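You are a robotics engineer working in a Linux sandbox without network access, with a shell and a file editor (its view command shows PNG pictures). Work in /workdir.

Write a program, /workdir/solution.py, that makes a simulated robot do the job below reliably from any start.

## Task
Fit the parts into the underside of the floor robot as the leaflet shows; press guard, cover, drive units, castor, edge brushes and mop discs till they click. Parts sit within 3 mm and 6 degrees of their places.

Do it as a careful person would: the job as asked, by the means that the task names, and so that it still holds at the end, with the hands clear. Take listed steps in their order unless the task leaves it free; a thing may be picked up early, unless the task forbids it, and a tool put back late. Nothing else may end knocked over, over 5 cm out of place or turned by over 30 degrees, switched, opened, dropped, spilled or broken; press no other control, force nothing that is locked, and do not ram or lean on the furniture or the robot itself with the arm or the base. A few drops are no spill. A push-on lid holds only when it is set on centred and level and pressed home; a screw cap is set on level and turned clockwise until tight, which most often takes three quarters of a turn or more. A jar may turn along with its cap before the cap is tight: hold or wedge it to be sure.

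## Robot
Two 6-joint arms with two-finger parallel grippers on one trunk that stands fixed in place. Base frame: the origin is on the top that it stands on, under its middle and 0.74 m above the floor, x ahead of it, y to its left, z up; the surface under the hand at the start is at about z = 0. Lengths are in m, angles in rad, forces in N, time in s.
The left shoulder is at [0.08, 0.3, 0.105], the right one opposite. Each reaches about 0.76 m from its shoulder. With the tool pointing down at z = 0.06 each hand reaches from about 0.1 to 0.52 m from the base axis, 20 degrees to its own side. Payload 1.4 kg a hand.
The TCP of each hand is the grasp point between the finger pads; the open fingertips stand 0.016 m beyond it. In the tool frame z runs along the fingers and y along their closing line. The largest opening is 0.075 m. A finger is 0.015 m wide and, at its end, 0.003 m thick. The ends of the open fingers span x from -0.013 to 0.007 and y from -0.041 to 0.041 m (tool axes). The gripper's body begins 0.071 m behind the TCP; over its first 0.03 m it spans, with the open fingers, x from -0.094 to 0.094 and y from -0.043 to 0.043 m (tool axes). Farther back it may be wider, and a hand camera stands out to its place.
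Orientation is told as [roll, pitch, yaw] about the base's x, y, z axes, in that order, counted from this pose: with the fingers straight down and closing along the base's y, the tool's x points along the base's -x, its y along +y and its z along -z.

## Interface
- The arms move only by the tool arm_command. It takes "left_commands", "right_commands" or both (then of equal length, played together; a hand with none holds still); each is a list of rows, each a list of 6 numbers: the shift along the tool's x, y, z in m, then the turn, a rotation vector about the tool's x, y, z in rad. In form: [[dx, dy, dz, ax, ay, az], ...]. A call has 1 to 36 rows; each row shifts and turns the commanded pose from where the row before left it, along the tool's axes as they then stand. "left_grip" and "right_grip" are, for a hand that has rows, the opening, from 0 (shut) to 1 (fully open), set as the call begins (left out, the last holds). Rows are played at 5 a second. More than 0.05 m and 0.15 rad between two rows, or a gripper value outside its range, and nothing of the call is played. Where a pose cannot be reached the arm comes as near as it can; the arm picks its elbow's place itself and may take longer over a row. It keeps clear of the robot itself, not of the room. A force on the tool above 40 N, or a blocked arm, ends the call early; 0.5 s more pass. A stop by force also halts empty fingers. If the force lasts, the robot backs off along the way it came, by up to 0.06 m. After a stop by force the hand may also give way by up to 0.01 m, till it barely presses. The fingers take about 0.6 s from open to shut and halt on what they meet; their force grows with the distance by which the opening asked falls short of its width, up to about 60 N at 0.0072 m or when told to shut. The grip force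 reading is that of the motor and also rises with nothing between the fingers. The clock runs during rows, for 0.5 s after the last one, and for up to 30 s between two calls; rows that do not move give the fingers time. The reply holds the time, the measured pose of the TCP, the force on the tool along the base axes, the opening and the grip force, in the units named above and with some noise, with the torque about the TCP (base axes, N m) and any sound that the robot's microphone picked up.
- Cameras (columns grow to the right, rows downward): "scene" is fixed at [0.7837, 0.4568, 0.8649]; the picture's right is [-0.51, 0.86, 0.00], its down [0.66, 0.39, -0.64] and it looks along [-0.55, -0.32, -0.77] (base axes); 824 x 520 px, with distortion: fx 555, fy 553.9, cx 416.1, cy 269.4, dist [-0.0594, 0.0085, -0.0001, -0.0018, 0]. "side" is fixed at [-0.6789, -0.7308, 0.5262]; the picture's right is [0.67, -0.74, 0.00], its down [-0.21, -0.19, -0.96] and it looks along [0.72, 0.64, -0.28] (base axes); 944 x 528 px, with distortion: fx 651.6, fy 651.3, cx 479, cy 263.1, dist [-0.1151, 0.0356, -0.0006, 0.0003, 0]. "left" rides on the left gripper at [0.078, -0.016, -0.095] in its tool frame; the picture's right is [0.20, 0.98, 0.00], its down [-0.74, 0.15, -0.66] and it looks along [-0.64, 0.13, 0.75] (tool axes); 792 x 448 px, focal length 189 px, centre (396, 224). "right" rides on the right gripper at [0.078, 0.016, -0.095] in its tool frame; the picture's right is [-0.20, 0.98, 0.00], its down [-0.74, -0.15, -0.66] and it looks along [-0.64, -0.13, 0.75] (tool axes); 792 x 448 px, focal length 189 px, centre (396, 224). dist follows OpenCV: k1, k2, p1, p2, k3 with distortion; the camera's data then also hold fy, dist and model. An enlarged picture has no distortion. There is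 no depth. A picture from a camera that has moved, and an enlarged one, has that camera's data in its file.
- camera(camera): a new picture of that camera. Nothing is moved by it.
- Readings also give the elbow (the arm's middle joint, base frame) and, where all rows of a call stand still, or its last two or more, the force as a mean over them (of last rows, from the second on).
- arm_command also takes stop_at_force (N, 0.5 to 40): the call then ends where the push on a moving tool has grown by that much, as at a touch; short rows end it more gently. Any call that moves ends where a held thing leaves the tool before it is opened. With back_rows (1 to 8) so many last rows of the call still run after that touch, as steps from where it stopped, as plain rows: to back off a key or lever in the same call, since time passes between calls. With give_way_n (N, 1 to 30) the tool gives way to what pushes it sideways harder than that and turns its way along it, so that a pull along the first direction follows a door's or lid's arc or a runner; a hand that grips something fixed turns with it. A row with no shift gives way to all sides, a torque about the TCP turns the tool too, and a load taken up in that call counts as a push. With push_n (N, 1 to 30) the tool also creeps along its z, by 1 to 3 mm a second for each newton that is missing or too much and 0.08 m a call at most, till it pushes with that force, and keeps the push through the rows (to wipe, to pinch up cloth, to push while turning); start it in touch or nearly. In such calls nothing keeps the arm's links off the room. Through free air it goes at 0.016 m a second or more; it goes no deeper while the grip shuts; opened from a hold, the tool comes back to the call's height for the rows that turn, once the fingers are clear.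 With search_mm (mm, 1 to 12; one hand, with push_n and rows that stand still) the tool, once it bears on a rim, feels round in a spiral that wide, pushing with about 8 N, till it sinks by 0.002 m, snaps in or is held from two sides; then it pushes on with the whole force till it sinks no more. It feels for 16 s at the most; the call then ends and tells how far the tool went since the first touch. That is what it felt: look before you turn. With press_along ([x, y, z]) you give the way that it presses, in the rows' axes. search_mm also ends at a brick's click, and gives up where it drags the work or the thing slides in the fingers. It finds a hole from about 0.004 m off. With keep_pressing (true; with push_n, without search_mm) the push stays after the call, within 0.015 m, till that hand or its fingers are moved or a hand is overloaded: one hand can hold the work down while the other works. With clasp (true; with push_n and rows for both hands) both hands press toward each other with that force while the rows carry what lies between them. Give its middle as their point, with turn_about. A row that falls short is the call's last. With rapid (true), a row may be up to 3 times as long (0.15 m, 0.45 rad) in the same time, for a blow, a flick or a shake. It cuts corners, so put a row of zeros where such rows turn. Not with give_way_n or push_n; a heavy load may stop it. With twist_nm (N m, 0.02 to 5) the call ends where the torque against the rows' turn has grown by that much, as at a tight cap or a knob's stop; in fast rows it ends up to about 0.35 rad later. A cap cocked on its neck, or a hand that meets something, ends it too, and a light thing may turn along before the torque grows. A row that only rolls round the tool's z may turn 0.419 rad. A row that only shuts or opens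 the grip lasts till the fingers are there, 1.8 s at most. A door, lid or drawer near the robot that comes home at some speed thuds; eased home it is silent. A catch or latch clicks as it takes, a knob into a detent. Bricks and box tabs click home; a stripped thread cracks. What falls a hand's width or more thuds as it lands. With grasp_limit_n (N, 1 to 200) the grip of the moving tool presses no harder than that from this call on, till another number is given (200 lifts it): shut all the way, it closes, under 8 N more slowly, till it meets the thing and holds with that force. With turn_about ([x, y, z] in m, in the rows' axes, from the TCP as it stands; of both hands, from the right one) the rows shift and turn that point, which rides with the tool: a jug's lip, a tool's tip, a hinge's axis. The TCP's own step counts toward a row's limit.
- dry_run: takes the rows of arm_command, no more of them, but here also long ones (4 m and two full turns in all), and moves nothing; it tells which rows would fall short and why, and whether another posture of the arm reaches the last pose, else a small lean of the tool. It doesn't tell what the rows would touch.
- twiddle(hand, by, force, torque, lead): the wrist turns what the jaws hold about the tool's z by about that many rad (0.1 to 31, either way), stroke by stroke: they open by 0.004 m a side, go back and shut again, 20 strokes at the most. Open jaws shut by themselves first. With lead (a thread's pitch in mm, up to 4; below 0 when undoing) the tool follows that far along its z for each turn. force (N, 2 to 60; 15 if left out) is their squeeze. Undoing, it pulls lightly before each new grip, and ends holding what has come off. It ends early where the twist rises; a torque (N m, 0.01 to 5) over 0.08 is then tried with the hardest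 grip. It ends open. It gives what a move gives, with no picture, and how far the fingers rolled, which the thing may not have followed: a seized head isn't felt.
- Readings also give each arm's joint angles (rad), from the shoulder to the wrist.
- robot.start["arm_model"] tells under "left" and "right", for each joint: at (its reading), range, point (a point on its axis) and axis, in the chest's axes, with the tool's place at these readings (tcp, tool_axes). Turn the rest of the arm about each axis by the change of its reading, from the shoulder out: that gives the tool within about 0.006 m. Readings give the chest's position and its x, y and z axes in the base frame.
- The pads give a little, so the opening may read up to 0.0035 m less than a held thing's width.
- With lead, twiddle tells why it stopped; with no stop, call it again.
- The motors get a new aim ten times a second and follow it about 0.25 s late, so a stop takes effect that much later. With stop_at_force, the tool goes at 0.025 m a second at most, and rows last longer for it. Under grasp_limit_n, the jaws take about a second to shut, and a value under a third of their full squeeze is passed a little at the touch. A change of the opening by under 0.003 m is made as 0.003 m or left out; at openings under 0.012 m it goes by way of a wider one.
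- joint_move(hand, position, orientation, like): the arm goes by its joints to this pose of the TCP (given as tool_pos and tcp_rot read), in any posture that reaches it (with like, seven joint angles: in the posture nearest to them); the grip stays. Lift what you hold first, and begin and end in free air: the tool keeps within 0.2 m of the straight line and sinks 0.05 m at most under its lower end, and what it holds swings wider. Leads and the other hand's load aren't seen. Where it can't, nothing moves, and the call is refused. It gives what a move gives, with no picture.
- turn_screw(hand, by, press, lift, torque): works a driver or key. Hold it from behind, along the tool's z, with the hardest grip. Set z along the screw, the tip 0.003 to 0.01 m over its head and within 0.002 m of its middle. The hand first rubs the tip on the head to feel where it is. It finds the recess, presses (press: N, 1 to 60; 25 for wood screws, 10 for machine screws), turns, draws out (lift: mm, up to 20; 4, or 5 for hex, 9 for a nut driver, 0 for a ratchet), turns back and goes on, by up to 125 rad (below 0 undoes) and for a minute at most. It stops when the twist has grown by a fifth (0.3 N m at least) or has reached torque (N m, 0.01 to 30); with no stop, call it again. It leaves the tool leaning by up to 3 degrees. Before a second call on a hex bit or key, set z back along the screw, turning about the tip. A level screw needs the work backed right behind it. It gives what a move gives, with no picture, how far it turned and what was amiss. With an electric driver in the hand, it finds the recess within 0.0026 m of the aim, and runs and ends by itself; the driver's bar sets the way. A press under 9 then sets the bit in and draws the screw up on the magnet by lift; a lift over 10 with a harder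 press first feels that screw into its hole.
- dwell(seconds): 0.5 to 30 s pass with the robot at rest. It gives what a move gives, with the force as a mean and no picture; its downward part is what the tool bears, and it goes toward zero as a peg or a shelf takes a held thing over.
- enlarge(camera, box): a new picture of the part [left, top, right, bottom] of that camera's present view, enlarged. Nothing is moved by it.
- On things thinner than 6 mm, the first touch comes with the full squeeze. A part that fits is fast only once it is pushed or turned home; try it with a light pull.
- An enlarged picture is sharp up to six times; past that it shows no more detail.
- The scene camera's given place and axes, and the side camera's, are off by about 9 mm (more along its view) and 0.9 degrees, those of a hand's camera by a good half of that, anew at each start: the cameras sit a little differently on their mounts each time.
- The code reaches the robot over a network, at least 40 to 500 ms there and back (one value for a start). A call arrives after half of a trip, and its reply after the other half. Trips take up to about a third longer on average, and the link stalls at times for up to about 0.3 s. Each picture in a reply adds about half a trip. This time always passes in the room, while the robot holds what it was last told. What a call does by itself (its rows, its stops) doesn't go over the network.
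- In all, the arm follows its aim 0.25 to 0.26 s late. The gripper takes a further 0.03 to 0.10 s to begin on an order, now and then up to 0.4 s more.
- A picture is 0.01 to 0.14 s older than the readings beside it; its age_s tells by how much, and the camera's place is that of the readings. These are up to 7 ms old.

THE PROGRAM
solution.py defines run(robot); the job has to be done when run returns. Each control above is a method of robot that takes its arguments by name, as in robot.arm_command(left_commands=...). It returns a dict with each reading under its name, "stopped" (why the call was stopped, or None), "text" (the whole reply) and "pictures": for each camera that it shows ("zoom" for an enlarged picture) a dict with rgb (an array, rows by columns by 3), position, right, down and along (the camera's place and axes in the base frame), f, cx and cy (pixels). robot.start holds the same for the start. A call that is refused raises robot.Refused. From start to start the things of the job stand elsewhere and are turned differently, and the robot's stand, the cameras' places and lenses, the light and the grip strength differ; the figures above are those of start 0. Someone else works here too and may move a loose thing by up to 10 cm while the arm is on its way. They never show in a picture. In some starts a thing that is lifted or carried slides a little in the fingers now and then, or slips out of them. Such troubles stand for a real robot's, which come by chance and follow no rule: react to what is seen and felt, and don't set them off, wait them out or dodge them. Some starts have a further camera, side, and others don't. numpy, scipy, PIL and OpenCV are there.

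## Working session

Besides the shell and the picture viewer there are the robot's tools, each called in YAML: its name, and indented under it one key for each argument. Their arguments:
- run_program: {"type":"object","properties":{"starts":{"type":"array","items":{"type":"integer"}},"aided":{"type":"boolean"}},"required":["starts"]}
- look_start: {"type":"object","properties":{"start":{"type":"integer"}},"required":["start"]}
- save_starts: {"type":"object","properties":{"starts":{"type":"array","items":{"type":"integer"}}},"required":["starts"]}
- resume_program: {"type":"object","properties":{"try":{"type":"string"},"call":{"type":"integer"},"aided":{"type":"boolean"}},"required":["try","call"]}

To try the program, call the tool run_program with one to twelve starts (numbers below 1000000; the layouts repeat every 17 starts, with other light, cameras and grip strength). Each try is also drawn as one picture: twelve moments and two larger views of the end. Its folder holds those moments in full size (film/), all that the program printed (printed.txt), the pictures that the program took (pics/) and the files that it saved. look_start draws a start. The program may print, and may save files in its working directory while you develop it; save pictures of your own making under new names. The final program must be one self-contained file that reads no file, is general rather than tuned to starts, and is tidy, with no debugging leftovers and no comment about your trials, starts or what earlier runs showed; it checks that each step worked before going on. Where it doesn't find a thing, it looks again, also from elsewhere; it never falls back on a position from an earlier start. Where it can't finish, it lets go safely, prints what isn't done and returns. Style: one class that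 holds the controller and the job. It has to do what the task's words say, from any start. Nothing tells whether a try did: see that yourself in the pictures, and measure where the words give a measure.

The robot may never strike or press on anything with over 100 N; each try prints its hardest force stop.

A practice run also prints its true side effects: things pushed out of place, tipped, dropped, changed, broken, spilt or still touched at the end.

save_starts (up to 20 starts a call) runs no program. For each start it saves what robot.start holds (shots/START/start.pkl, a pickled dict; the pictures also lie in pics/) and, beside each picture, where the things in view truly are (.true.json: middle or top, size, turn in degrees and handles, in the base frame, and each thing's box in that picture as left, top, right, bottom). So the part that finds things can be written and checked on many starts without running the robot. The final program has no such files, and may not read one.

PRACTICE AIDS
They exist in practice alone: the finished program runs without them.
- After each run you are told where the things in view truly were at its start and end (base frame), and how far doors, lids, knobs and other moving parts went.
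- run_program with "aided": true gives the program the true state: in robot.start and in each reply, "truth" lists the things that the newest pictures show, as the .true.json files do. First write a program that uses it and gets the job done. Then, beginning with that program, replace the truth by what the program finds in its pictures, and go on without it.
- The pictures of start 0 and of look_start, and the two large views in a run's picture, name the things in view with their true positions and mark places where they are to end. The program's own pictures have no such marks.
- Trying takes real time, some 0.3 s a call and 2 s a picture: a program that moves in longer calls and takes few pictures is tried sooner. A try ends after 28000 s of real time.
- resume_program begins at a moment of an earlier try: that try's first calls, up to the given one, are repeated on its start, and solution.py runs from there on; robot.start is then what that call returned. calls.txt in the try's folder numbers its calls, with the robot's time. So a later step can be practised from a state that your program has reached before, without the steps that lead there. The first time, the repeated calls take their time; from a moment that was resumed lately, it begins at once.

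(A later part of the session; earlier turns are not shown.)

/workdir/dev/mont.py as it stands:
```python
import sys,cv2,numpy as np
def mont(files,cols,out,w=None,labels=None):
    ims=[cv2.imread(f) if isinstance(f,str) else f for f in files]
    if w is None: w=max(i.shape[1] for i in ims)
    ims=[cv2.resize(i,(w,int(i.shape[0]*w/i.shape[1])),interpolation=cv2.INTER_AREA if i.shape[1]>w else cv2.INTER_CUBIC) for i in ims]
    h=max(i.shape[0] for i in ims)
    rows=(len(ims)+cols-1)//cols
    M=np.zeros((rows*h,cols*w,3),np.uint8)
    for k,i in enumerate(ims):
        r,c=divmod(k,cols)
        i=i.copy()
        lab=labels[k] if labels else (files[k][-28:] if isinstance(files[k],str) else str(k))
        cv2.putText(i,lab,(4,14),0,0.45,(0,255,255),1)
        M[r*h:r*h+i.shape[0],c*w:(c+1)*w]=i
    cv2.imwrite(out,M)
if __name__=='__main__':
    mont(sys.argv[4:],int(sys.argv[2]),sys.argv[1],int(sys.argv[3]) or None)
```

```bash
cd /workdir; cat dev/src/g_control.py dev/src/h_look.py
```

```text
# ---------------------------------------------------------------- the controller and the job

FRICTION = np.array([5.0, 13.0, 17.0, 11.0, 13.0, 12.0]) * 1e-3
STIFFNESS = np.array([80.0, 80.0, 80.0, 10.0, 10.0, 10.0])
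SQUEEZE, TOUCH = 45.0, 8.0
HOVER = 45 * MM
FINGERTIPS = np.array([(-6, 0, 16), (6, 0, 16)]) * MM
PRESSES = (8, 12, 16, 20, 24, 28, 32, 36)
SEEN, SURE = 0.3, 0.56


class Assembler:
    """Drives both arms and fits the parts. A step that fails raises RuntimeError."""

    def __init__(self, robot):
        self.robot = robot
        self.kinds = part_kinds()
        self.deck_model = deck_shape()
        self.deck = self.board = self.leaflet = None
        self.stand = np.eye(4)
        self.parts = [Record(kind=kind, pose=None, last=None, seat=None, clicked=False, presses=0)
                      for kind in self.kinds for _ in kind.seats]
        self.clicked = False
        self.venture, self.mishaps = None, []
        self.random = np.random.default_rng(1)
        self.arms = [self.make_arm(name, side) for name, side in (("left", 1.0), ("right", -1.0))]

    # -------------------------------------------------------- moving

    def make_arm(self, name, side):
        start = self.robot.start
        arm = Record(name=name, side=side, errors=np.zeros(len(ERROR_SIGMAS)), covariance=np.diag(ERROR_SIGMAS ** 2),
                     sightings=[], balance=None, part=None, held=None, width=0.0, origin=None,
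                     adrift=True, stopped=None, balks=0)
        self.read(arm, start)
        arm.aim = arm.q
        arm.given_mount = inverse(links(side, arm.q)[-1]) @ camera_pose(start["pictures"][name])
        arm.rest = np.array([-0.85, -0.35, 1.6, 1.25, np.pi / 2, 0.0])
        q = self.random.uniform([-1.7, -0.9, 0.6, -0.2, 0.7, -1.9], [1.7, 1.2, 2.5, 1.45, 2.45, 1.9], (12000, 6))
        tools = links(side, q)[-1]
        arm.postures = q[(tools[:, 2, 2] < -0.55) & (tools[:, 2, 3] > 0.1) & (tools[:, 2, 3] < 0.3)]
        return arm

    def read(self, arm, reply):
        turn = Rotation.from_euler("xyz", reply[arm.name + "_tcp_rot"]).as_matrix()
        arm.q = joint_angles(arm.side, pose(turn @ TOOL_DOWN, reply[arm.name + "_tool_pos"]))[0]
        arm.opening = reply[arm.name + "_opening"]
        arm.push = reply[arm.name + "_wrist_force"][2]
        self.listen(reply)

    def listen(self, reply):
        heard = reply["text"].lower().partition("heard:")[2]
        self.clicked |= "snap" in heard or "click" in heard

    def play(self, arm, aims, opening=None, **options):
        """Commands the joints through the aims, one a row. False if the arm was stopped or fell short."""
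        aims = np.clip(np.atleast_2d(aims), *within_limits(0.035 * (arm.balks % 4)))
        if opening is not None:
            options[arm.name + "_grip"] = float(np.clip(opening / FULL_OPENING, 0, 1))
        while True:
            steps = np.diff(np.vstack([arm.aim, aims]), axis=0)
            rows = rows_through(links(arm.side, arm.aim)[-1], links(arm.side, aims)[-1])
            long = np.flatnonzero((norm(rows[:, :3]) > 0.048) | (norm(rows[:, 3:]) > 0.145))
            if not len(long):
                break
            aims = np.insert(aims, long, aims[long] - steps[long] / 2, axis=0)
        for first in range(0, len(rows), 36):
            reply = self.robot.arm_command(**{arm.name + "_commands": rows[first:first + 36].tolist()}, **options)
            self.read(arm, reply)
            arm.aim, arm.stopped = aims[:first + 36][-1], reply["stopped"]
            if arm.stopped or "out of reach" in reply["text"]:
                arm.aim, arm.adrift = arm.q, True
                arm.balks += "at its end" in reply["text"]
                return False
        arm.balks = 0
        return True

    def anchor(self, arm):
        """Makes the commanded pose known again after a call that changed it by itself."""
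        tool = links(arm.side, arm.q)[-1]
        angles = Rotation.from_matrix(tool[:3, :3] @ TOOL_DOWN).as_euler("xyz")
        try:
            reply = self.robot.joint_move(hand=arm.name, position=tool[:3, 3].tolist(), orientation=angles.tolist(),
                                          like=np.insert(arm.q, 2, 0.0).tolist())
        except self.robot.Refused:
            return
        arm.aim, arm.adrift = arm.q, bool(reply["stopped"])
        self.read(arm, reply)

    def set_grip(self, arm, opening, **options):
        self.play(arm, np.tile(arm.aim, (4, 1)), opening, **options)

    def glide(self, arm, tool, step=6 * MM, lead=1.0):
        """Moves in a straight line, each joint's aim leading it by its friction."""
        start = true_tool(arm, arm.q)
        way = gap(start, tool)
        count = int(max(norm(way[:3]) / step, norm(way[3:]) / (8 * step))) + 2
        shares = np.sin(np.arange(count + 1) / count * np.pi / 2) ** 2
        path = solve(arm, nudge(start, np.outer(shares, way)))[0]
        rates = np.diff(path, axis=0) / np.diff(shares)[:, None]
        aims = path[1:] + lead * FRICTION * np.sign(rates) * (np.abs(rates) > 0.002)
        return self.play(arm, np.vstack([aims, aims[-1]]))

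    def settle(self, arm, tool, tolerance=0.9 * MM, tries=5, pivot=np.zeros(3)):
        """Works off what is left of a move with those joints that are worth breaking loose."""
        subsets = np.array(list(product((0.0, 1.0), repeat=6)))
        weights = np.r_[1, 1, 0.7, 0.08, 0.08, 0.08]
        for attempt in range(tries + 1):
            now = true_tool(arm, arm.q)
            miss = gap(now, tool, pivot) * weights
            if norm(miss) < tolerance or attempt == tries or arm.push > TOUCH:
                break
            effect = gap(now, true_tool(arm, arm.q + 1e-6 * np.eye(6)), pivot).T * weights[:, None] / 1e-6
            usable = effect.T * subsets[..., None]
            moves = (np.linalg.inv(usable @ np.swapaxes(usable, 1, 2) + 0.015 ** 2 * np.eye(6)) @ usable) @ miss
            scatter = np.maximum(0.0015 + 0.02 * np.abs(moves), 0.005 - np.abs(moves)) * subsets * norm(effect.T)
            move = moves[np.argmin(norm(miss - moves @ effect.T) ** 2 + norm(scatter) ** 2)]
            if not move.any():
                break
            way, lead = np.sign(move), arm.aim - arm.q
            aim = arm.q + np.where(way != 0, move + way * np.clip(lead * way, FRICTION, 2 * FRICTION + 0.01), 0.6 * lead)
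            self.play(arm, [(arm.aim + aim) / 2, aim, aim])
        return norm(miss)

    def reach(self, arm, tool, **options):
        self.glide(arm, tool)
        return self.settle(arm, tool, **options)

    def lift(self, arm, height=HOVER):
        tool = true_tool(arm, arm.q)
        self.glide(arm, shift(*height * upward(tool)) @ tool, lead=1.4)

    def levers(self, arm, point):
        """How a point of the tool rises with each joint."""
        return gap(true_tool(arm, arm.q), true_tool(arm, arm.q + 1e-6 * np.eye(6)), point)[:, 2] / 1e-6

    def dip(self, arm, depth, point):
        """Sinks a little by the shoulder alone, which hardly moves the tool sideways."""
        turns = np.linspace(0, -depth / self.levers(arm, point)[1], 5) + FRICTION[1]
        self.play(arm, (arm.q + arm.aim) / 2 * (np.arange(6) != 1) + np.outer(arm.q[1] + turns, np.arange(6) == 1))

    def bear_down(self, arm, point, forces, until):
        """Presses straight down with a point of the tool, by growing forces, until a condition holds."""
        base, levers = arm.q, self.levers(arm, point)
        for force in forces:
            if until():
                break
            aim = base - levers * force / STIFFNESS - FRICTION * np.tanh(levers / 0.03)
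            if not self.play(arm, [(arm.aim + aim) / 2, aim, aim]) or arm.push > 36:
                break
        self.relax(arm)
        return until()

    def relax(self, arm):
        self.play(arm, np.linspace(arm.aim, arm.q, 4)[1:])

    # -------------------------------------------------------- keeping clear

    def obstacles(self, arm=None, without=None):
        bulks = placed(STAND_BULKS, self.stand)
        if self.deck is not None:
            bulks += placed(DECK_BULKS, self.deck)
        if self.board is None:
            bulks.append(bulk(1000, 3000, 0, 400, x=1020))
        else:
            bulks += placed([bulk(780, 320, 0, 12)], self.board)
            bulks += placed([bulk(424, 292, -130, 0, y=145)], self.leaflet @ LEANING)
        for part in self.parts:
            if part is not without and part.pose is not None:
                bulks += placed(part.kind.bulks, part.pose)
        if arm and any(part.pose is None for part in self.parts):
            bulks.append(bulk(3000, 3000, 0, 90 if self.deck is None else 65))
        if arm:
            bulks += arm_bulks(self.other(arm), self.other(arm).q)
        return bulks

    def other(self, arm):
        return self.arms[arm is self.arms[0]]

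    def room(self, arm, q, bulks):
        """The least gap between the arm, with what it holds, and anything else."""
        load = () if arm.part is None else np.pad(carry(arm.held, arm.part.kind.corners), ((0, 0), (0, 1)))
        return clearances(*arm_balls(arm, q, arm.opening, load), bulks).min(-1)

    def waypoints(self, arm, ends):
        """Postures above and around both ends of a way, and some high ones between them."""
        steps = self.random.normal(np.r_[0.07 * Z_AXIS, 0, 0, 0], [0.035] * 3 + [0.2] * 3, (24, 6))
        steps[:3] = np.outer((0.03, 0.07, 0.12), np.r_[Z_AXIS, 0, 0, 0])
        near = solve(arm, nudge(true_tool(arm, ends)[:, None], steps))[0].reshape(-1, 6)
        high = arm.postures[links(arm.side, arm.postures)[-1][:, 2, 3] > 0.2]
        detours = high[np.argsort(norm(high - ends[0]) + norm(high - ends[1]))[:60:5]]
        return np.vstack([np.clip(near, *within_limits(0.05)), detours])

    def route(self, arm, goal):
        """Joint angles to pass through on a short way to goal that keeps well clear of everything."""
        bulks, ends = self.obstacles(arm, arm.part), np.array([arm.q, goal])
        spots, allowed = true_tool(arm, ends)[:, :3, 3], self.room(arm, ends, bulks) - 3 * MM

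        def tolls(q):
            away, room = norm(true_tool(arm, q)[:, None, :3, 3] - spots), self.room(arm, q, bulks)
            wanted = np.minimum((allowed + 0.25 * away).min(1), 24 * MM)
            least = np.minimum((allowed + 0.02 * away).min(1), 6 * MM)
            return np.where(room < least, np.inf, 0.2 * np.maximum(wanted - room, 0) / MM)

        nodes = np.vstack([ends, self.waypoints(arm, ends)])
        lengths = norm((nodes[:, None] - nodes) * [2, 2, 2, 1, 1, 0.5]) + 0.15
        costs, checked = lengths + np.maximum.outer(*[tolls(nodes)] * 2), np.eye(len(nodes), dtype=bool)
        for left in range(250, -1, -1):
            following = dijkstra(np.where(checked | bool(left), costs, np.inf), indices=1, return_predecessors=True)[1]
            if following[0] < 0:
                break
            path = [0]
            while path[-1] != 1:
                path.append(following[path[-1]])
            legs = [(a, b) for a, b in zip(path, path[1:]) if not checked[a, b]]
            if not legs:
                return nodes[path[1:]]
            for a, b in legs:
                q = np.linspace(nodes[a], nodes[b], 4 + int(norm(nodes[b] - nodes[a]) / 0.05))
                costs[a, b] = costs[b, a] = lengths[a, b] + tolls(q).max()
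                checked[a, b] = checked[b, a] = True
        raise RuntimeError(f"the {arm.name} arm has no free way")

    def sweep(self, arm, goal):
        """Turns the joints smoothly to these angles. False if the arm fell short of them."""
        if arm.adrift and self.room(arm, arm.q, self.obstacles(arm, arm.part)) > 8 * MM:
            self.anchor(arm)
        tools = links(arm.side, np.linspace(arm.q, goal, 9))[-1]
        steps = gap(tools[:-1], tools[1:])
        count = int(8 * max(norm(steps[:, :3]).max() / 0.028, norm(steps[:, 3:]).max() / 0.085)) + 2
        shares = np.sin(np.r_[1:count + 1, count] / count * np.pi / 2) ** 2
        lead = 0.8 * FRICTION * np.tanh((goal - arm.q) / 0.01)
        self.play(arm, arm.q + np.outer(shares, goal - arm.q) + lead)
        if arm.stopped:
            raise RuntimeError(f"the {arm.name} arm was stopped on its way")
        if np.abs(arm.q - goal).max() < 0.08:
            return True
        arm.adrift = True
        return False

    def travel(self, arm, goal, opening=None):
        """Goes by a free way to these joint angles."""
        goal = np.clip(goal, *JOINT_LIMITS)
        if not any(all(self.sweep(arm, node) for node in self.route(arm, goal)) for _ in range(3)):
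            raise RuntimeError(f"the {arm.name} arm does not get where it should")
        if opening is not None and abs(opening - arm.opening) > 2 * MM:
            self.set_grip(arm, opening)

    def take_over(self, arm):
        """Sends the other arm out of the way."""
        other = self.other(arm)
        if norm(other.q - other.rest) > 0.15:
            self.travel(other, other.rest)

    # -------------------------------------------------------- looking

    def look(self, arm, points):
        """The hand camera's enlarged view of the points."""
        given, place = self.robot.start["pictures"][arm.name], true_camera(arm, arm.q)
        local = carry(inverse(place), points)
        spots = local[:, :2] / np.maximum(local[:, 2:], 0.02) * given["f"] + [given["cx"], given["cy"]]
        size = np.array(given["rgb"].shape[1::-1], float)
        low, high = np.clip(spots.min(0), 0, size), np.clip(spots.max(0), 0, size)
        extent = size * np.clip(((high - low) / size).max(), 0.18, 1.0)
        corner = np.clip((low + high - extent) / 2, 0, size - extent)
        reply = self.robot.enlarge(camera=arm.name, box=np.r_[corner, corner + extent].round().astype(int).tolist())
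        self.listen(reply)
        picture = reply["pictures"]["zoom"]
        if arm.balance is None:
            arm.balance = board_tint([picture, given])
        if arm.balance is None:
            raise RuntimeError(f"the {arm.name} camera does not show the board")
        return make_view(picture, place, [(hand_shape(arm.opening).hulls, true_tool(arm, arm.q))], arm.balance)

    def covered(self, view, without=None):
        """The same view with the known parts, but for one, as things that block the sight."""
        parts = [(p.kind.model.hulls, p.pose) for p in self.parts if p is not without and p.pose is not None]
        return altered(view, blockers=view.blockers + parts)

    def viewpoints(self, arm, points, best_distance, unlike):
        """The best free posture, if any, unlike those given, from which the camera sees the points."""
        q = arm.postures
        tools = true_tool(arm, q)
        cameras = tools @ mount(arm)
        local = carry(inverse(cameras), points)
        slopes = local[..., :2] / np.maximum(local[..., 2:], 0.01)
        seen = (np.abs(slopes[..., 0]) < 1.5) & (np.abs(slopes[..., 1]) < 1.1)
        in_tool = carry(inverse(tools), points)
        seen &= ~hidden(in_tool.reshape(-1, 3), mount(arm)[:3, 3], hand_shape(arm.opening).hulls).reshape(seen.shape)
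        sight = cameras[:, :3, 3] - points.mean(0)
        cost = (4 * (1 - seen.mean(1)) + 2 * np.abs(np.log(norm(sight) / best_distance))
                + 2.5 * (1 - unit(sight)[:, 2]) + 0.3 * norm(slopes.mean(1)))
        cost += 2 * sum(np.exp(-(norm((q - other) * [2, 2, 2, 1.5, 1.5, 0.7]) / 1.2) ** 2) for other in unlike)
        order = np.argsort(cost)[:400]
        order = order[seen[order].mean(1) >= 0.6]
        return q[order[self.room(arm, q[order], self.obstacles(arm)) > 28 * MM][:1]] if len(order) else []

    # -------------------------------------------------------- the floor robot and the arms' errors

    def view_from_elsewhere(self, arm, points, distance, unlike):
        """A view of the points from a posture unlike those given, to which it is added."""
        self.take_over(arm)
        for q in self.viewpoints(arm, points, distance, unlike):
            unlike.append(q)
            self.travel(arm, q, FULL_OPENING)
            return self.look(arm, (points[:, None] + circle(0.045, sides=8)).reshape(-1, 3))
        raise RuntimeError(f"the {arm.name} camera cannot get a view there")

    def search_deck(self, arm, view, spots):
        """The best fit of the floor robot to a view: first of its round outline, then at every yaw."""
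        disc, fits = disc_shape(), [Record(quality=0.0)]
        discs = [anneal(disc, start, self.deck_doubt(arm, start[:3, 3]) + np.diag([5 * MM] * 2 + [0] * 4) ** 2, [view], 5)
                 for start, _ in prospects(disc, np.eye(4)[None], spots, [view], 10 * MM, 6)]
        for best in sorted(discs, key=lambda found: -found.score)[:2]:
            turned = best.pose @ spin(np.radians(np.arange(0, 360, 4)))
            scores = rate_edges(self.deck_model, best.pose, turned, [view], 3 * MM)
            peaks = np.flatnonzero((scores >= np.roll(scores, 1)) & (scores >= np.roll(scores, -1)))
            fits += [locate(self.deck_model, turned[k], np.diag([8 * MM] * 3 + [0.03, 0.03, 0.05]) ** 2, [view])
                     for k in peaks[np.argsort(-scores[peaks])[:3]]]
        return max(fits, key=lambda found: found.quality)

    def deck_doubt(self, arm, middle):
        """The covariance of where the floor robot seems to be, for what is unknown of the arm's errors."""
        jacobian = camera_jacobian(arm, arm.q, middle)
        return 2 * jacobian @ arm.covariance @ jacobian.T + np.diag([1.5 * MM] * 3 + [0.006] * 3) ** 2

    def find_floor_robot(self):
        area = np.array(list(product(np.arange(0.15, 0.56, 0.01), np.arange(-0.42, 0.43, 0.01), [DECK_HEIGHT])))
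        tried = {arm.name: [] for arm in self.arms}
        for arm in 4 * self.arms[::1 if self.deck is None or self.deck[1, 3] > 0 else -1]:
            spots = area[area[:, 1] * arm.side > -0.1]
            with suppress(RuntimeError):
                view = self.view_from_elsewhere(arm, spots[::47], 0.35, tried[arm.name])
                found = self.search_deck(arm, view, spots)
                self.trace("robot", view, self.deck_model, found, getattr(found, "pose", None))
                if found.quality > 0.45 and found.count > 120:
                    return self.move_deck(found.pose)
        raise RuntimeError("the floor robot was not found")

    def move_deck(self, place):
        """Takes note of where the floor robot is, with all that lies in it."""
        place = level(place, DECK_HEIGHT)
        for part in self.parts:
            if part.pose is not None and norm(part.pose[:2, 3] - self.deck[:2, 3]) < 0.135 and part.pose[2, 3] > 0.04:
                part.pose = place @ inverse(self.deck) @ part.pose
        self.deck = place

    def find_board(self):
        """Finds the board under the floor robot and the leaflet behind it."""
        model, tried, views = board_shape(), [], []
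        for _ in range(3):
            for arm in self.arms[::-1]:
                points = self.deck[:3, 3] + list(product((-0.16, 0, 0.18), arm.side * np.array([0.1, 0.25, 0.4]), [-0.06]))
                with suppress(RuntimeError):
                    views.append(self.view_from_elsewhere(arm, points, 0.38, tried))
                    views[-1].blockers.append((self.deck_model.hulls, self.deck))
            turned = shift(*self.deck[:2, 3]) @ spin(np.radians(np.arange(-180, 0, 3)))
            start = turned[np.argmax([rate_colours(model, place, place[None], views) for place in turned])]
            board = locate(model, start, np.diag([0.03, 0.03, 0.001, 0.003, 0.003, 0.05]) ** 2, views)
            behind = level(board.pose, 0) @ shift(y=0.174)
            doubt = np.linalg.inv(framed(behind[:3, :3], [0.02, 0.008, 0.002, 0.01, 0.005, 0.025]))
            leaflet = locate(leaflet_shape(), behind, doubt, views)
            for view in views: self.trace("board", view, model, board, start); self.trace("leaflet", view, leaflet_shape(), leaflet, behind)
            if board.support > 0.3 and leaflet.support > 0.25:
                break
        self.board, self.leaflet = level(board.pose, 0), level(leaflet.pose, 0)

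    def sight_deck(self, arm):
        """Looks at the floor robot and, if it is made out, learns the arm's errors from that."""
        covariance = self.deck_doubt(arm, carry(self.deck, self.deck_model.centre))
        margin = 2 * np.sqrt(np.trace(covariance[:3, :3]))
        view = self.look(arm, carry(self.deck, circle(0.145 + margin)))
        found = locate(self.deck_model, self.deck, covariance, [view])
        if found.quality < 0.5 and margin > 0.02:
            found = self.search_deck(arm, view, self.deck[:3, 3] + np.mgrid[-8:9, -8:9, 0:1].reshape(3, -1).T * 0.01)
        if found.quality < 0.45 or found.count < 120:
            return False
        camera = self.deck @ inverse(found.pose) @ view.pose
        lever = np.eye(6)
        lever[:3, 3:] = cross(camera[:3, 3] - carry(self.deck, self.deck_model.centre), np.eye(3))
        lever[:3, 3:] = -lever[:3, 3:].T
        scatter = lever @ np.linalg.inv(found.information) @ lever.T * 4 + np.diag([0.6 * MM] * 3 + [0.0025] * 3) ** 2
        arm.sightings.append(Record(q=arm.q, camera=camera, weight=np.linalg.cholesky(np.linalg.inv(scatter)).T))
        calibrate(arm)
        return True

    def learn_arm(self, arm, wanted=9):
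        self.take_over(arm)
        points = carry(self.deck, np.vstack([circle(0.12, sides=12), circle(0.06, sides=6)]))
        tried = []
        while len(arm.sightings) < wanted and len(tried) < 2 * wanted:
            for q in self.viewpoints(arm, points, 0.25, tried):
                self.travel(arm, q, FULL_OPENING)
                self.sight_deck(arm)
            tried.append(arm.q)
        if len(arm.sightings) < 4:
            raise RuntimeError(f"the {arm.name} camera does not make out the floor robot")

    def prepare(self):
        for arm in self.arms:
            self.anchor(arm)
            self.play(arm, arm.q + np.outer(np.linspace(0.25, 1, 4), [0, -0.25, 0.1, -0.1, 0, 0]))
            self.travel(arm, arm.rest)
        self.find_floor_robot()
        for arm in sorted(self.arms, key=lambda arm: -norm(arm.q - arm.rest)):
            self.learn_arm(arm)
        left, right = (arm.errors[6:8] for arm in self.arms)
        self.stand = shift(0.06) @ shift(*(left + right) / 2) @ spin((right[0] - left[0]) / 0.6) @ shift(-0.06)
        self.find_board()
```

```bash
cd /workdir; cat dev/aid.py dev/stub_full.py dev/build.py dev/lv.sh dev/ed.py; ls runs | tail -30
```

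```text
from lib import *
NAMES=dict(zip(["brush roller","roller guard","battery pack","battery cover","drive unit","ball castor","dust box","filter cassette","edge brush","mop disc"],range(10)))
def things_of(d):
    return d if isinstance(d,list) else d.get('things',d)
def true_pose(kind,t):
    R=spin(np.radians(t['yaw']))
    if t['tilt']>60: R=R@kind.lying
    return shift(*t['centre'])@R@shift(*-kind.model.centre)
def true_deck(ts):
    t=[t for t in ts if t['name']=='floor robot'][0]; return shift(*t['centre'][:2],DECK_HEIGHT)@spin(np.radians(t['yaw']))
def all_truth(n):
    out={}
    for f in sorted(glob.glob(f'/workdir/shots/{n%17}/pics/*.true.json')):
        for t in things_of(json.load(open(f))): out[t['name'],tuple(t['centre'])]=t
    return list(out.values())
def adopt(J,ts):
    W=J.deck@inverse(true_deck(ts)); J.parts=[]
    if J.board is None: J.board=shift(J.deck[0,3]-0.008,J.deck[1,3])@spin(-np.pi/2); J.leaflet=J.board@shift(y=0.172)
    for t in ts:
        if t['name'] in NAMES:
            k=J.kinds[NAMES[t['name']]]; J.parts.append(Record(kind=k,pose=W@true_pose(k,t),seat=None,tilt=t['tilt'],clicked=False,presses=0,last=None))
        if t['name']=='floor robot board':
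            J.board=W@shift(*t['centre'][:2])@spin(np.radians(t['yaw']))
            if J.board[0,1]<0: J.board=J.board@spin(np.pi)
            J.leaflet=J.board@shift(y=0.172)
    for p in J.parts:
        if 1<p.tilt<60:
            c=carry(inverse(J.board),p.pose[:3,3])[:2]; k=np.argmax(np.abs(c)-[.39,.16]); out=J.board[:3,k]*np.sign(c[k])
            p.pose=nudge(p.pose,np.r_[0,0,0,cross(Z_AXIS,out)*np.radians(p.tilt)],p.kind.model.centre)
class Fake:
    def __init__(s,n): s.start=pickle.load(open(f'/workdir/shots/{n}/start.pkl','rb'))
class Tap:
    """logs calls, counts them"""
    def __init__(s,robot,count=0): s.r=robot; s.n=count; s.start=robot.start; s.Refused=robot.Refused; s.f=open('log.txt','a'); s.last=None
    def note(s,*a): print(*a,file=s.f,flush=True)
    def __getattr__(s,name):
        def call(**k):
            s.n+=1; r=getattr(s.r,name)(**k); s.last=r
            o={a:(len(b) if a.endswith('commands') else np.round(b,3) if a!='camera' and a!='hand' else b) for a,b in k.items() if a not in('like','position','orientation')}
            h=k.get('hand') or ('left' if 'left_commands' in k else 'right' if 'right_commands' in k else None)
            extra=[l for l in r['text'].split('\n') if not l.startswith(('t:','left_','right_','chest','left joints','right joints','stopped'))]
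            s.note(s.n,name,' '.join(f'{a}={b}' for a,b in o.items()),*(('z',round(r[h+'_tool_pos'][2]*1e3,1),'F',r[h+'_wrist_force'],'op',r[h+'_opening'],r[h+'_grasp_force']) if h else ()),r['stopped'] or '',' | '.join(extra)[:400] if h else '')
            return r
        return call
def save(J,name):
    r=J.robot; J.robot=None; pickle.dump((r.n,J.__dict__),open(name+'.pkl','wb')); J.robot=r; r.note('checkpoint',name,r.n)
def load(robot,f):
    n,d=pickle.load(open(f,'rb')); J=Assembler.__new__(Assembler); J.__dict__=d; J.robot=Tap(robot,n) if robot else None
    J.__dict__.setdefault('stand',np.eye(4)); J.__dict__.setdefault('mishaps',[]); J.__dict__.setdefault('daring',0.0); J.__dict__.setdefault('venture',None); [(a.__dict__.setdefault('stopped',None),a.__dict__.setdefault('balks',0)) for a in J.arms]; J.kinds=part_kinds(); J.deck_model=deck_shape()
    for p in J.parts: p.kind=[k for k in J.kinds if k.name==p.kind.name][0]
    return J
def fmt(T): return np.r_[T[:3,3]*1e3,np.degrees(rotvec(T[:3,:3]))].round(1)
def fgap(g): return np.r_[g[:3]*1e3,np.degrees(g[3:])].round(1)
def _trace(self,tag,*a):
    if self.robot is None or not hasattr(self.robot,'note'): return
    if len(a)==4 and hasattr(a[0],'image'):
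        view,model,found,start=a
        if start is None: return self.robot.note('   ',tag,'nothing')
        self.robot.note('   ',tag,f'q {found.quality:.2f} c {found.colour:.2f} e {found.edge:.2f} s {found.support:.2f} n {found.count}',fgap(gap(start,found.pose,model.centre)))
        cv2.imwrite(f'v{self.robot.n:04d}_{tag}{"b"*len(glob.glob(f"v{self.robot.n:04d}_{tag}*"))}.jpg',draw(view,model,found.pose),[1,80])
    elif tag=='checkpoint': save(self,f'c{self.robot.n}')
    elif tag=='move':
        m=a[0]; self.robot.note('>>',self.robot.n,m.part.kind.name,m.arm.name,f'grip {fgap(gap(m.part.kind.grips[0].pose,m.grip.pose)).round()} cost {m.grip.cost:.1f} total {m.total:.1f} from',(m.start[:3,3]*1e3).round(),f'tilt {np.degrees(tilt_of(m.start)):.0f} to','seat' if m.seat is not None else f'{(m.stand[:3,3]*1e3).round()} tilt {np.degrees(tilt_of(m.stand)):.0f}')
    elif isinstance(a[0],np.ndarray) and len(a)==1: self.robot.note(' >',self.robot.n,tag,fgap(a[0]))
    else: self.robot.note('>>',self.robot.n,tag,*a)
Assembler.trace=_trace
def view_of(J,arm,f,opening=None):
    p=loadpic(f); q=joint_angles(arm.side,camera_pose(p)@inverse(arm.given_mount))[0]
    v=make_view(p,true_camera(arm,q),[(hand_shape(arm.opening if opening is None else opening).hulls,true_tool(arm,q))],arm.balance); v.q=q; return v
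def pic_of(run,call):
    fs=sorted(glob.glob(run+'/pics/*_zoom.png'),key=lambda f:int(os.path.basename(f).split('_')[0]))
    calls=[int(l.split()[0]) for l in open(run+'/log.txt') if l.split()[1:2]==['enlarge']]
    return fs[calls.index(call)-len(calls)]
import sys; sys.path.insert(0,'/workdir/dev')
from aid import *
def run(robot):
    t0=time.time(); J=Assembler(Tap(robot)); J.run(); print('real',round(time.time()-t0))
"""concatenates dev/src into a self-contained solution, without the trace calls"""
import ast,glob,sys
src=''.join(open(f).read() for f in sorted(glob.glob('/workdir/dev/src/*.py')))
src=src[:src.index('\n    def trace(self')]
lines=src.split('\n'); drop=set()
def is_trace(n): return isinstance(n,ast.Expr) and isinstance(n.value,ast.Call) and getattr(n.value.func,'attr','')=='trace' and getattr(n.value.func.value,'id','')=='self'
for n in ast.walk(ast.parse(src)):
    if is_trace(n) or (isinstance(n,(ast.For,ast.If)) and all(is_trace(b) for b in n.body) and not n.orelse): drop|=set(range(n.lineno-1,n.end_lineno))
out='\n'.join(l for i,l in enumerate(lines) if i not in drop).rstrip()+'\n\n\ndef run(robot):\n    Assembler(robot).run()\n'
ast.parse(out); assert 'self.trace' not in out
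open(sys.argv[1] if len(sys.argv)>1 else '/workdir/solution.py','w').write(out); print(out.count('\n'),'lines')
#!/bin/bash
# compact view of a run's log: lv.sh run [all]
f=/workdir/runs/$1/log.txt
if [ -z "$2" ]; then grep -E "^>>|left the|stopped|force|thud|refus" $f | grep -vE "patch|found" | sed 's/  */ /g; s/arm_command [a-z_]*=[0-9]*//g; s/grip \[[^]]*\] cost 0.0 //; s/\. / /g' | cut -c1-170
else grep -E "^ ?>|heard|left the" $f | grep -vE "patch|found" | cut -c1-150 | awk '/^>>/{printf "\n"} {printf "%s | ",$0}' | sed 's/  */ /g; s/arm_command [a-z_]*=[0-9]*//g'; fi
def sub(f,a,b,n=1):
    f='/workdir/dev/'+f
    s=open(f).read(); assert s.count(a)>=1,(f,a); open(f,'w').write(s.replace(a,b) if n==0 else s.replace(a,b,n))
def cut(f,a,b,new):
    """replace from the start of a up to (not including) b; b=None: to the end"""
    f='/workdir/dev/'+f
    s=open(f).read(); i=s.index(a); j=len(s) if b is None else s.index(b,i+1); open(f,'w').write(s[:i]+new+s[j:])
022_start102
022_start107
023_start102
023_start103
024_start102
024_start103
025_start120
025_start123
025_start124
025_start125
025_start126
025_start135
026_start137
026_start140
026_start141
026_start142
026_start143
026_start148
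026_start149
026_start152
027_start0
028_start142
028_start148
028_start152
028_start161
028_start162
028_start163
028_start164
028_start167
028_start168
```

```bash
cd /workdir; dev/lv.sh 028_start161; ls runs/028_start161 | grep -v "^v" | head -60; grep -n "battery" runs/028_start161/log.txt | head
```

```text
>> 245 brush roller left total 2.7 from [487 162 2.] tilt 1 to [270 40 12.] tilt 0
>> 268 brush roller right total 1.1 from [270 40 12.] tilt 0 to seat
>> 304 roller guard left grip [-50 0 4 0 0 180.] cost 7.7 total 22.9 from [385 173 3.] tilt 3 to [270 360 0.] tilt 0
>> 327 roller guard left total 2.5 from [270 360 0.] tilt 0 to seat
>> 372 battery right total 1.5 from [299 111 12.] tilt 0 to seat
>> 378 battery right total 1.7 from [264 87 15.] tilt 11 to seat
458  z 115.4 F [0.3, 0.9, 1.0] op 0.0147 0.2 stopped in row 3 (right hand): the force on the tool passed its limit at 40 N (the readings are from after the stop); the com
>> 479 battery right total 1.8 from [ 417 -138 68.] tilt 17 to seat
>> 483 battery right grip [ -0 4 0 -16 16 89.] cost 3.3 total 9.2 from [ 421 -137 69.] tilt 39 to [ 240 -480 12.] tilt 0
>> 513 battery right total 1.2 from [ 240 -480 12.] tilt 0 to seat
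>> 530 TROUBLE the battery is not held as it should be
>> 553 battery right total 1.3 from [ 242 -478 12.] tilt 0 to seat
>> 564 TROUBLE the battery is not held as it should be
>> 579 battery right total 1.9 from [ 243 -477 12.] tilt 0 to seat
>> 590 TROUBLE the battery is not held as it should be
>> 605 battery right total 2.2 from [ 243 -477 12.] tilt 0 to seat
>> 619 TROUBLE the battery is not held as it should be
>> 634 battery right total 2.2 from [ 246 -485 2.] tilt 10 to seat
>> 644 TROUBLE the battery is not held as it should be
>> 657 battery right total 2.7 from [ 244 -476 12.] tilt 0 to seat
>> 670 TROUBLE the battery is not held as it should be
>> 685 battery right total 3.0 from [ 242 -476 12.] tilt 0 to seat
>> 695 TROUBLE the battery is not held as it should be
>> 710 battery right total 3.2 from [ 245 -478 12.] tilt 0 to seat
>> 722 TROUBLE the battery is not held as it should be
>> 735 battery right total 3.6 from [ 244 -476 12.] tilt 0 to seat
>> 745 TROUBLE the battery is not held as it should be
>> 758 battery right total 3.7 from [ 247 -475 12.] tilt 0 to seat
c245.pkl
c268.pkl
c304.pkl
c327.pkl
c372.pkl
c378.pkl
c449.pkl
c464.pkl
c479.pkl
c483.pkl
c513.pkl
c530.pkl
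c545.pkl
c553.pkl
c564.pkl
c571.pkl
c579.pkl
c590.pkl
c597.pkl
c605.pkl
c619.pkl
c626.pkl
c634.pkl
c644.pkl
c65.pkl
c651.pkl
c657.pkl
c670.pkl
c677.pkl
c685.pkl
c695.pkl
c702.pkl
c710.pkl
c722.pkl
c729.pkl
c735.pkl
c745.pkl
c752.pkl
c758.pkl
c762.pkl
calls.txt
film
film.png
log.txt
pics
printed.txt
solution.py
78:>> 71 patch 0 [0.34 0.22 0.  ] 2 [('roller gu', 0.74), ('edge brus', 0.66), ('drive uni', 0.43), ('battery', 0.37)]
84:>> 76 patch 1 [ 0.32 -0.5   0.  ] 2 [('roller gu', 0.74), ('mop disc', 0.71), ('drive uni', 0.71), ('filter', 0.69), ('castor', 0.68), ('edge brus', 0.66), ('drive uni', 0.43), ('battery', 0.37)]
90:>> 81 patch 2 [ 0.33 -0.26  0.  ] 2 [('roller gu', 0.74), ('mop disc', 0.74), ('mop disc', 0.71), ('drive uni', 0.71), ('filter', 0.69), ('drive uni', 0.69), ('castor', 0.68), ('edge brus', 0.66), ('dust box', 0.65), ('battery', 0.37)]
96:>> 86 patch 3 [ 0.33 -0.02  0.  ] 2 [('roller gu', 0.74), ('mop disc', 0.74), ('mop disc', 0.71), ('drive uni', 0.71), ('battery', 0.7), ('filter', 0.69), ('drive uni', 0.69), ('castor', 0.68), ('edge brus', 0.66), ('dust box', 0.65)]
101:>> 90 patch 4 [0.12 0.22 0.  ] 2 [('roller gu', 0.74), ('mop disc', 0.74), ('mop disc', 0.71), ('drive uni', 0.71), ('battery', 0.7), ('filter', 0.69), ('drive uni', 0.69), ('castor', 0.68), ('edge brus', 0.66), ('dust box', 0.65)]
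107:>> 95 patch 5 [ 0.1 -0.5  0. ] 2 [('roller gu', 0.74), ('mop disc', 0.74), ('mop disc', 0.71), ('drive uni', 0.71), ('battery', 0.7), ('filter', 0.69), ('drive uni', 0.69), ('castor', 0.68), ('edge brus', 0.66), ('dust box', 0.65), ('battery c', 0.3)]
113:>> 100 patch 6 [ 0.11 -0.26  0.  ] 2 [('roller gu', 0.74), ('mop disc', 0.74), ('mop disc', 0.71), ('drive uni', 0.71), ('battery', 0.7), ('filter', 0.69), ('drive uni', 0.69), ('castor', 0.68), ('edge brus', 0.66), ('dust box', 0.65), ('battery c', 0.39)]
119:>> 105 patch 7 [ 0.11 -0.02  0.  ] 2 [('roller gu', 0.74), ('mop disc', 0.74), ('mop disc', 0.71), ('drive uni', 0.71), ('battery', 0.7), ('filter', 0.69), ('drive uni', 0.69), ('castor', 0.68), ('edge brus', 0.66), ('dust box', 0.65), ('edge brus', 0.6), ('battery c', 0.39)]
125:>> 110 patch 8 [0.56 0.22 0.  ] 2 [('roller gu', 0.74), ('mop disc', 0.74), ('mop disc', 0.71), ('drive uni', 0.71), ('battery', 0.7), ('filter', 0.69), ('drive uni', 0.69), ('castor', 0.68), ('edge brus', 0.66), ('dust box', 0.65), ('edge brus', 0.6), ('brush rol', 0.53), ('battery c', 0.39)]
144:>> 125 patch 9 [ 0.54 -0.5   0.  ] 2 [('roller gu', 0.74), ('mop disc', 0.74), ('mop disc', 0.71), ('drive uni', 0.71), ('battery', 0.7), ('filter', 0.69), ('drive uni', 0.69), ('castor', 0.68), ('edge brus', 0.66), ('dust box', 0.65), ('edge brus', 0.6), ('brush rol', 0.53)]
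```

```bash
cd /workdir; sed -n '/^>> 372 battery/,/^>> 483/p' runs/028_start161/log.txt | cut -c1-200 | grep -vE "^[0-9]+ (arm_command|enlarge)" ; python dev/mont.py tmp/m.png 3 500 $(ls runs/028_start161/v037[0-9]_part*.jpg runs/028_start161/v038*_part*.jpg runs/028_start161/v039*_part*.jpg | head -6)
```

```text
>> 372 battery right grip [ -3.   0.   1.   0. -20.   0.] cost 0.0 total 1.5 from [299. 111.  12.] tilt 0 to seat
    part q 0.17 c 0.37 e 0.28 s 0.22 n 138 [ -7.5 -12.2   5.7   0.5   0.6   4.3]
    part q 0.53 c 0.56 e 0.71 s 0.63 n 138 [-35.  -21.7   0.3 -11.    0.9   4.1]
checkpoint c378 378
>> 378 battery right grip [ 3.  0.  1.  0. 20.  0.] cost 0.0 total 1.7 from [264.  87.  15.] tilt 11 to seat
    part q 0.53 c 0.41 e 0.82 s 0.71 n 138 [-9.3 -0.8  3.6 -2.8  3.4  0.7]
    part q 0.53 c 0.44 e 0.80 s 0.68 n 138 [ 1.2 -1.2  0.4 -0.5 -0.  -0.2]
    part q 0.49 c 0.37 e 0.80 s 0.64 n 101 [ 0.6 -2.5 -0.2 -1.1  0.7 -0.3]
    part q 0.48 c 0.36 e 0.79 s 0.70 n 101 [ 0.   0.8  1.  -0.7 -1.8  1.9]
    deck q 0.71 c 0.65 e 0.89 s 0.84 n 400 [ 1.2 -0.5  1.5  0.7 -0.1  0. ]
 > 398 miss [ 4.5 -0.3 -8.6  2.2  0.5 -2.4]
    part q 0.52 c 0.39 e 0.82 s 0.72 n 102 [-0.2  0.1 -0.9 -0.  -1.3 -0.1]
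    deck q 0.70 c 0.63 e 0.88 s 0.86 n 400 [ 1.1  0.1  0.6  0.6 -0.2  0.1]
 > 405 miss [ 4.4 -1.7  3.2 -0.5  0.5  0.3]
    part q 0.48 c 0.40 e 0.77 s 0.71 n 80 [-0.2  0.1 -0.8  1.3 -0.6 -0.4]
    deck q 0.69 c 0.63 e 0.87 s 0.84 n 400 [ 1.   0.5  0.8  0.7 -0.2  0.2]
 > 412 miss [ 0.9  0.1  1.3 -0.8  0.3  0.4]
 > 413 dipped [-2.9 -0.1 -1.2  0.8  0.1 -0.3]
    part q 0.51 c 0.41 e 0.81 s 0.70 n 103 [ 0.   0.1  0.  -1.4  0.   0.1]
    deck q 0.70 c 0.62 e 0.89 s 0.86 n 400 [-0.   1.4  0.6  0.6  0.   0.4]
 > 419 miss [ 2.   5.  -1.8  2.2 -0.1  0.2]
    part q 0.52 c 0.42 e 0.80 s 0.70 n 80 [-0.   0.2  0.   0.7  0.2 -0.6]
    deck q 0.69 c 0.63 e 0.87 s 0.84 n 400 [ 1.2  1.3  1.4  0.8 -0.3  0.1]
 > 426 miss [ 3.3  0.7  2.8  0.2 -0.8  0.5]
    part q 0.53 c 0.43 e 0.81 s 0.72 n 103 [-0.1 -0.1 -0.4 -0.8 -0.3  0.1]
    deck q 0.70 c 0.64 e 0.88 s 0.83 n 400 [ 1.   0.4  1.1  0.6 -0.1  0.1]
 > 433 miss [ 2.3  0.8  2.7  1.  -0.1  0. ]
    part q 0.52 c 0.42 e 0.81 s 0.72 n 80 [-0.1 -0.2 -0.2  0.4 -0.  -0.2]
    deck q 0.69 c 0.62 e 0.87 s 0.82 n 400 [ 1.3  0.2  1.   0.7 -0.2  0. ]
 > 439 miss [ 0.3 -0.3  0.6  0.2  0.4  0.3]
 > 440 dipped [-1.4  0.5 -0.6 -0.2  0.1 -0.3]
 > 443 down [-4.5  1.9  9.7  1.8  0.6 -0.5]
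    deck q 0.69 c 0.63 e 0.86 s 0.81 n 400 [ 0.3  0.7  0.5  0.7 -0.1  0.2]
    part q 0.53 c 0.72 e 0.62 s 0.57 n 78 [-5.2  0.3  2.2 -0.1 -0.7  0. ]
    part q 0.58 c 0.73 e 0.68 s 0.69 n 83 [ -1.2  -0.1 -10.7   0.6  -6.2  -0.4]
 > 449 seated [-1.2  0.1 13.3  0.6 -6.2 -0.3]
checkpoint c449 449
    deck q 0.66 c 0.61 e 0.84 s 0.80 n 400 [ 0.6  1.8  1.4  0.6 -0.1  0.4]
    deck q 0.67 c 0.64 e 0.83 s 0.80 n 400 [-0.3  1.7  0.4  0.6  0.1  0.3]
    part q 0.46 c 0.72 e 0.54 s 0.53 n 79 [-5.6 -0.1  0.6  0.  -0.6  0.1]
    part q 0.54 c 0.71 e 0.64 s 0.62 n 124 [  1.    1.1  -5.3  -2.3 -18.6   0.3]
 > 464 seated [  1.    1.2  18.7  -2.5 -18.6   0.5]
checkpoint c464 464
465 joint_move hand=right z 153.1 F [-0.5, 0.2, -0.2] op 0.075 0.1  stops so far: 1, the hardest at 40 N
    deck q 0.69 c 0.63 e 0.87 s 0.84 n 400 [ 0.3  1.7  1.3  0.6 -0.1  0.4]
    deck q 0.71 c 0.65 e 0.88 s 0.83 n 400 [0.8 0.3 0.6 0.8 0.  0.2]
    part q 0.41 c 0.73 e 0.48 s 0.49 n 82 [-5.1  0.3  2.  -0.2 -1.2  0. ]
    part q 0.53 c 0.73 e 0.62 s 0.60 n 116 [  0.9   1.4  -7.2  -3.  -17.2   0.6]
 > 479 seated [  0.9   1.6  16.8  -3.1 -17.1   0.8]
checkpoint c479 479
>> 479 battery right grip [ 2.  0.  1.  0. 10.  0.] cost 0.0 total 1.8 from [ 417. -138.   68.] tilt 17 to seat
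    part q 0.56 c 0.71 e 0.67 s 0.56 n 121 [ -1.5   0.7   0.4   2.7 -17.8   0.3]
    part q 0.61 c 0.69 e 0.73 s 0.67 n 119 [ -1.4   0.2  -1.7   3.3 -21.6   0.3]
checkpoint c483 483
>> 483 battery right grip [ -0.   4.   0. -16.  16.  89.] cost 3.3 total 9.2 from [ 421. -137.   69.] tilt 39 to [ 240. -480.   12.] tilt 0
```

View /workdir/tmp/m.png

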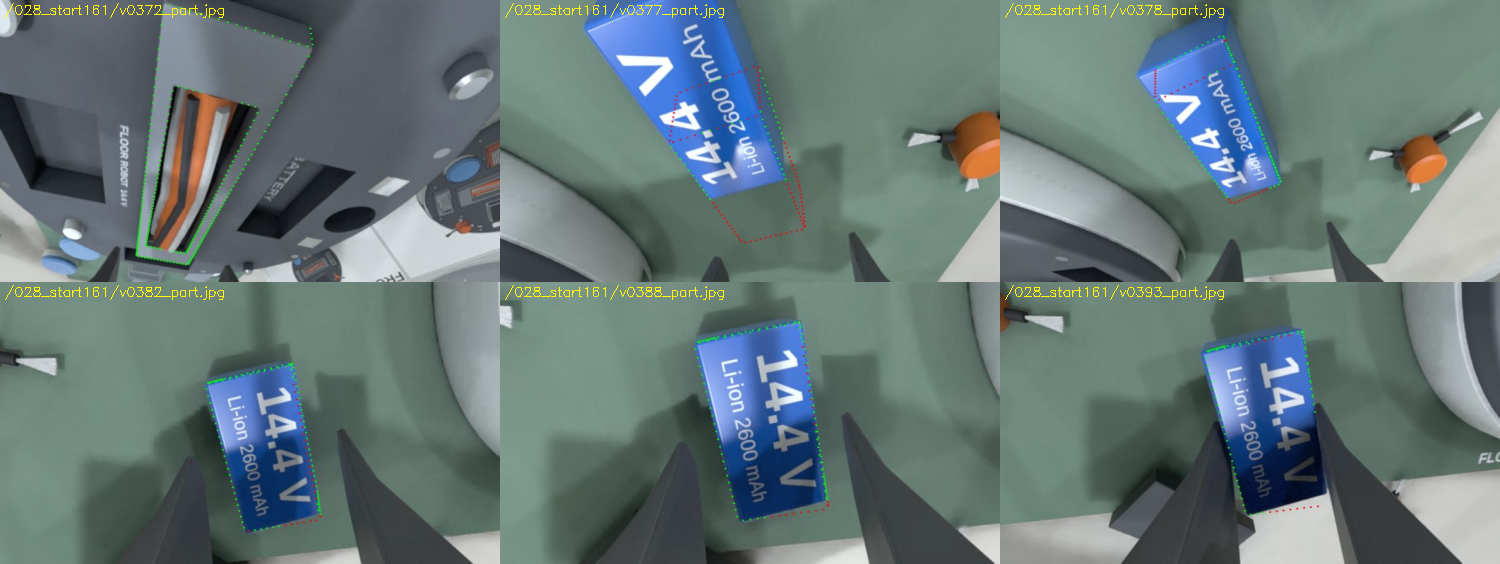

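```bash
cd /workdir; for f in runs/0[12]*/log.txt; do awk -v f=$(dirname $f | xargs basename) '/^>> [0-9]+ .* total /{last=$0} /left the tool/{print f, "SLIP call", $1, "z", $5, "|", substr(last,4,60); w=1} w&&/^>> [0-9]+ found/{print "      ", $0; w=0}' $f; done | sed 's/  */ /g' | cut -c1-150
```

```text
012_start0 SLIP call 70 z 77.2 | 
019_start0 SLIP call 318 z 171.9 | 302 drive unit left lean -10 total 1.2 from [270. 360. 12.]
025_start126 SLIP call 656 z 76.0 | 635 drive unit right grip [ 7. 0. -4. 35. 35. 85.] cost 0.4
 >> 671 found drive unit [ 410. -420. 25.] 90 0.69
025_start135 SLIP call 981 z 184.0 | 980 brush roller left grip [ 8. 0. -6. -46. 1. -1
 >> 997 found brush roller [227. -39. 15.] 1 0.57
026_start152 SLIP call 139 z 78.6 | 123 brush roller left grip [ 5. -0. 1. 47. -0. 174.] c
 >> 158 found brush roller [497. 106. 7.] 9 0.57
028_start148 SLIP call 450 z 134.5 | 429 drive unit right grip [ -0. 2. 1. -10. -0. 0.] co
 >> 463 found drive unit [240. -47. 10.] 3 0.6
028_start152 SLIP call 230 z 86.0 | 215 battery right grip [ -2. 0. 1. 0. -10. 0.] cost 
 >> 246 found battery [307. 46. 11.] 2 0.67
028_start152 SLIP call 341 z 139.2 | 326 drive unit right grip [ -9. 3. -6. -16. -89. -16.] co
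 >> 358 found drive unit [ 427. -422. 26.] 90 0.78
028_start163 SLIP call 852 z 124.3 | 834 mop disc right grip [ -2. 0. 1. 0. -10. 0.] cost
 >> 864 found mop disc [ 289. -545. 11.] 1 0.7
```

```bash
cd /workdir; ls tmp | head -80; ls runs/00[2-4]*/pics | head -30
```

```text
a0.png
a1.png
a2.png
all_18056f.py
all_20e122.py
all_28ff30.py
all_2d0ba4.py
all_2e2d5d.py
all_2e9203.py
all_353280.py
all_39d1fe.py
all_3ae4bd.py
all_58e5ae.py
all_68075b.py
all_6d0514.py
all_6f73b5.py
all_7763be.py
all_7bcdff.py
all_7ca72c.py
all_82dfe1.py
all_8cac99.py
all_8e41eb.py
all_9a10ea.py
all_9b52e9.py
all_a330db.py
all_aa3c99.py
all_ab6e1e.py
all_b31755.py
all_b366ec.py
all_c53247.py
all_c57e52.py
all_cce822.py
all_db9c8f.py
all_f5a602.py
all_fb48d8.py
all_fb6b76.py
all_ffa512.py
ba.pkl
built.py
dry2.pkl
e1.py
finds103.pkl
finds106.pkl
fit_battery.pkl
fit_brush.pkl
fit_castor.pkl
fit_cover.pkl
fit_drive.pkl
fit_dust.pkl
fit_filt.pkl
fit_guard.pkl
fit_mop.pkl
fit_roller.pkl
joint.pkl
m.png
m1.png
m2.png
m3.png
mem.txt
o1
o2
p1.txt
p2.txt
paints.pkl
robot_fit.pkl
robot_obs.pkl
s0.png
s1.png
s2.png
s3.png
s4.png
s5.png
s6.png
s7.png
s8.png
seated.pkl
runs/002_start16/pics:
000_left.json
000_left.png
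000_right.json
000_right.png
000_scene.json
000_scene.png
000_side.json
000_side.png
001_zoom.json
001_zoom.png
002_zoom.json
002_zoom.png
003_zoom.json
003_zoom.png
004_zoom.json
004_zoom.png
005_zoom.json
005_zoom.png
006_zoom.json
006_zoom.png
007_zoom.json
007_zoom.png
008_zoom.json
008_zoom.png
009_zoom.json
009_zoom.png

runs/004_start0/pics:
000_left.json
```

```bash
cd /workdir; rm -f tmp/all_*.py; python dev/mont.py tmp/m.png 4 420 runs/002_start16/pics/00[1-9]_zoom.png
```

```text
(no output)
```

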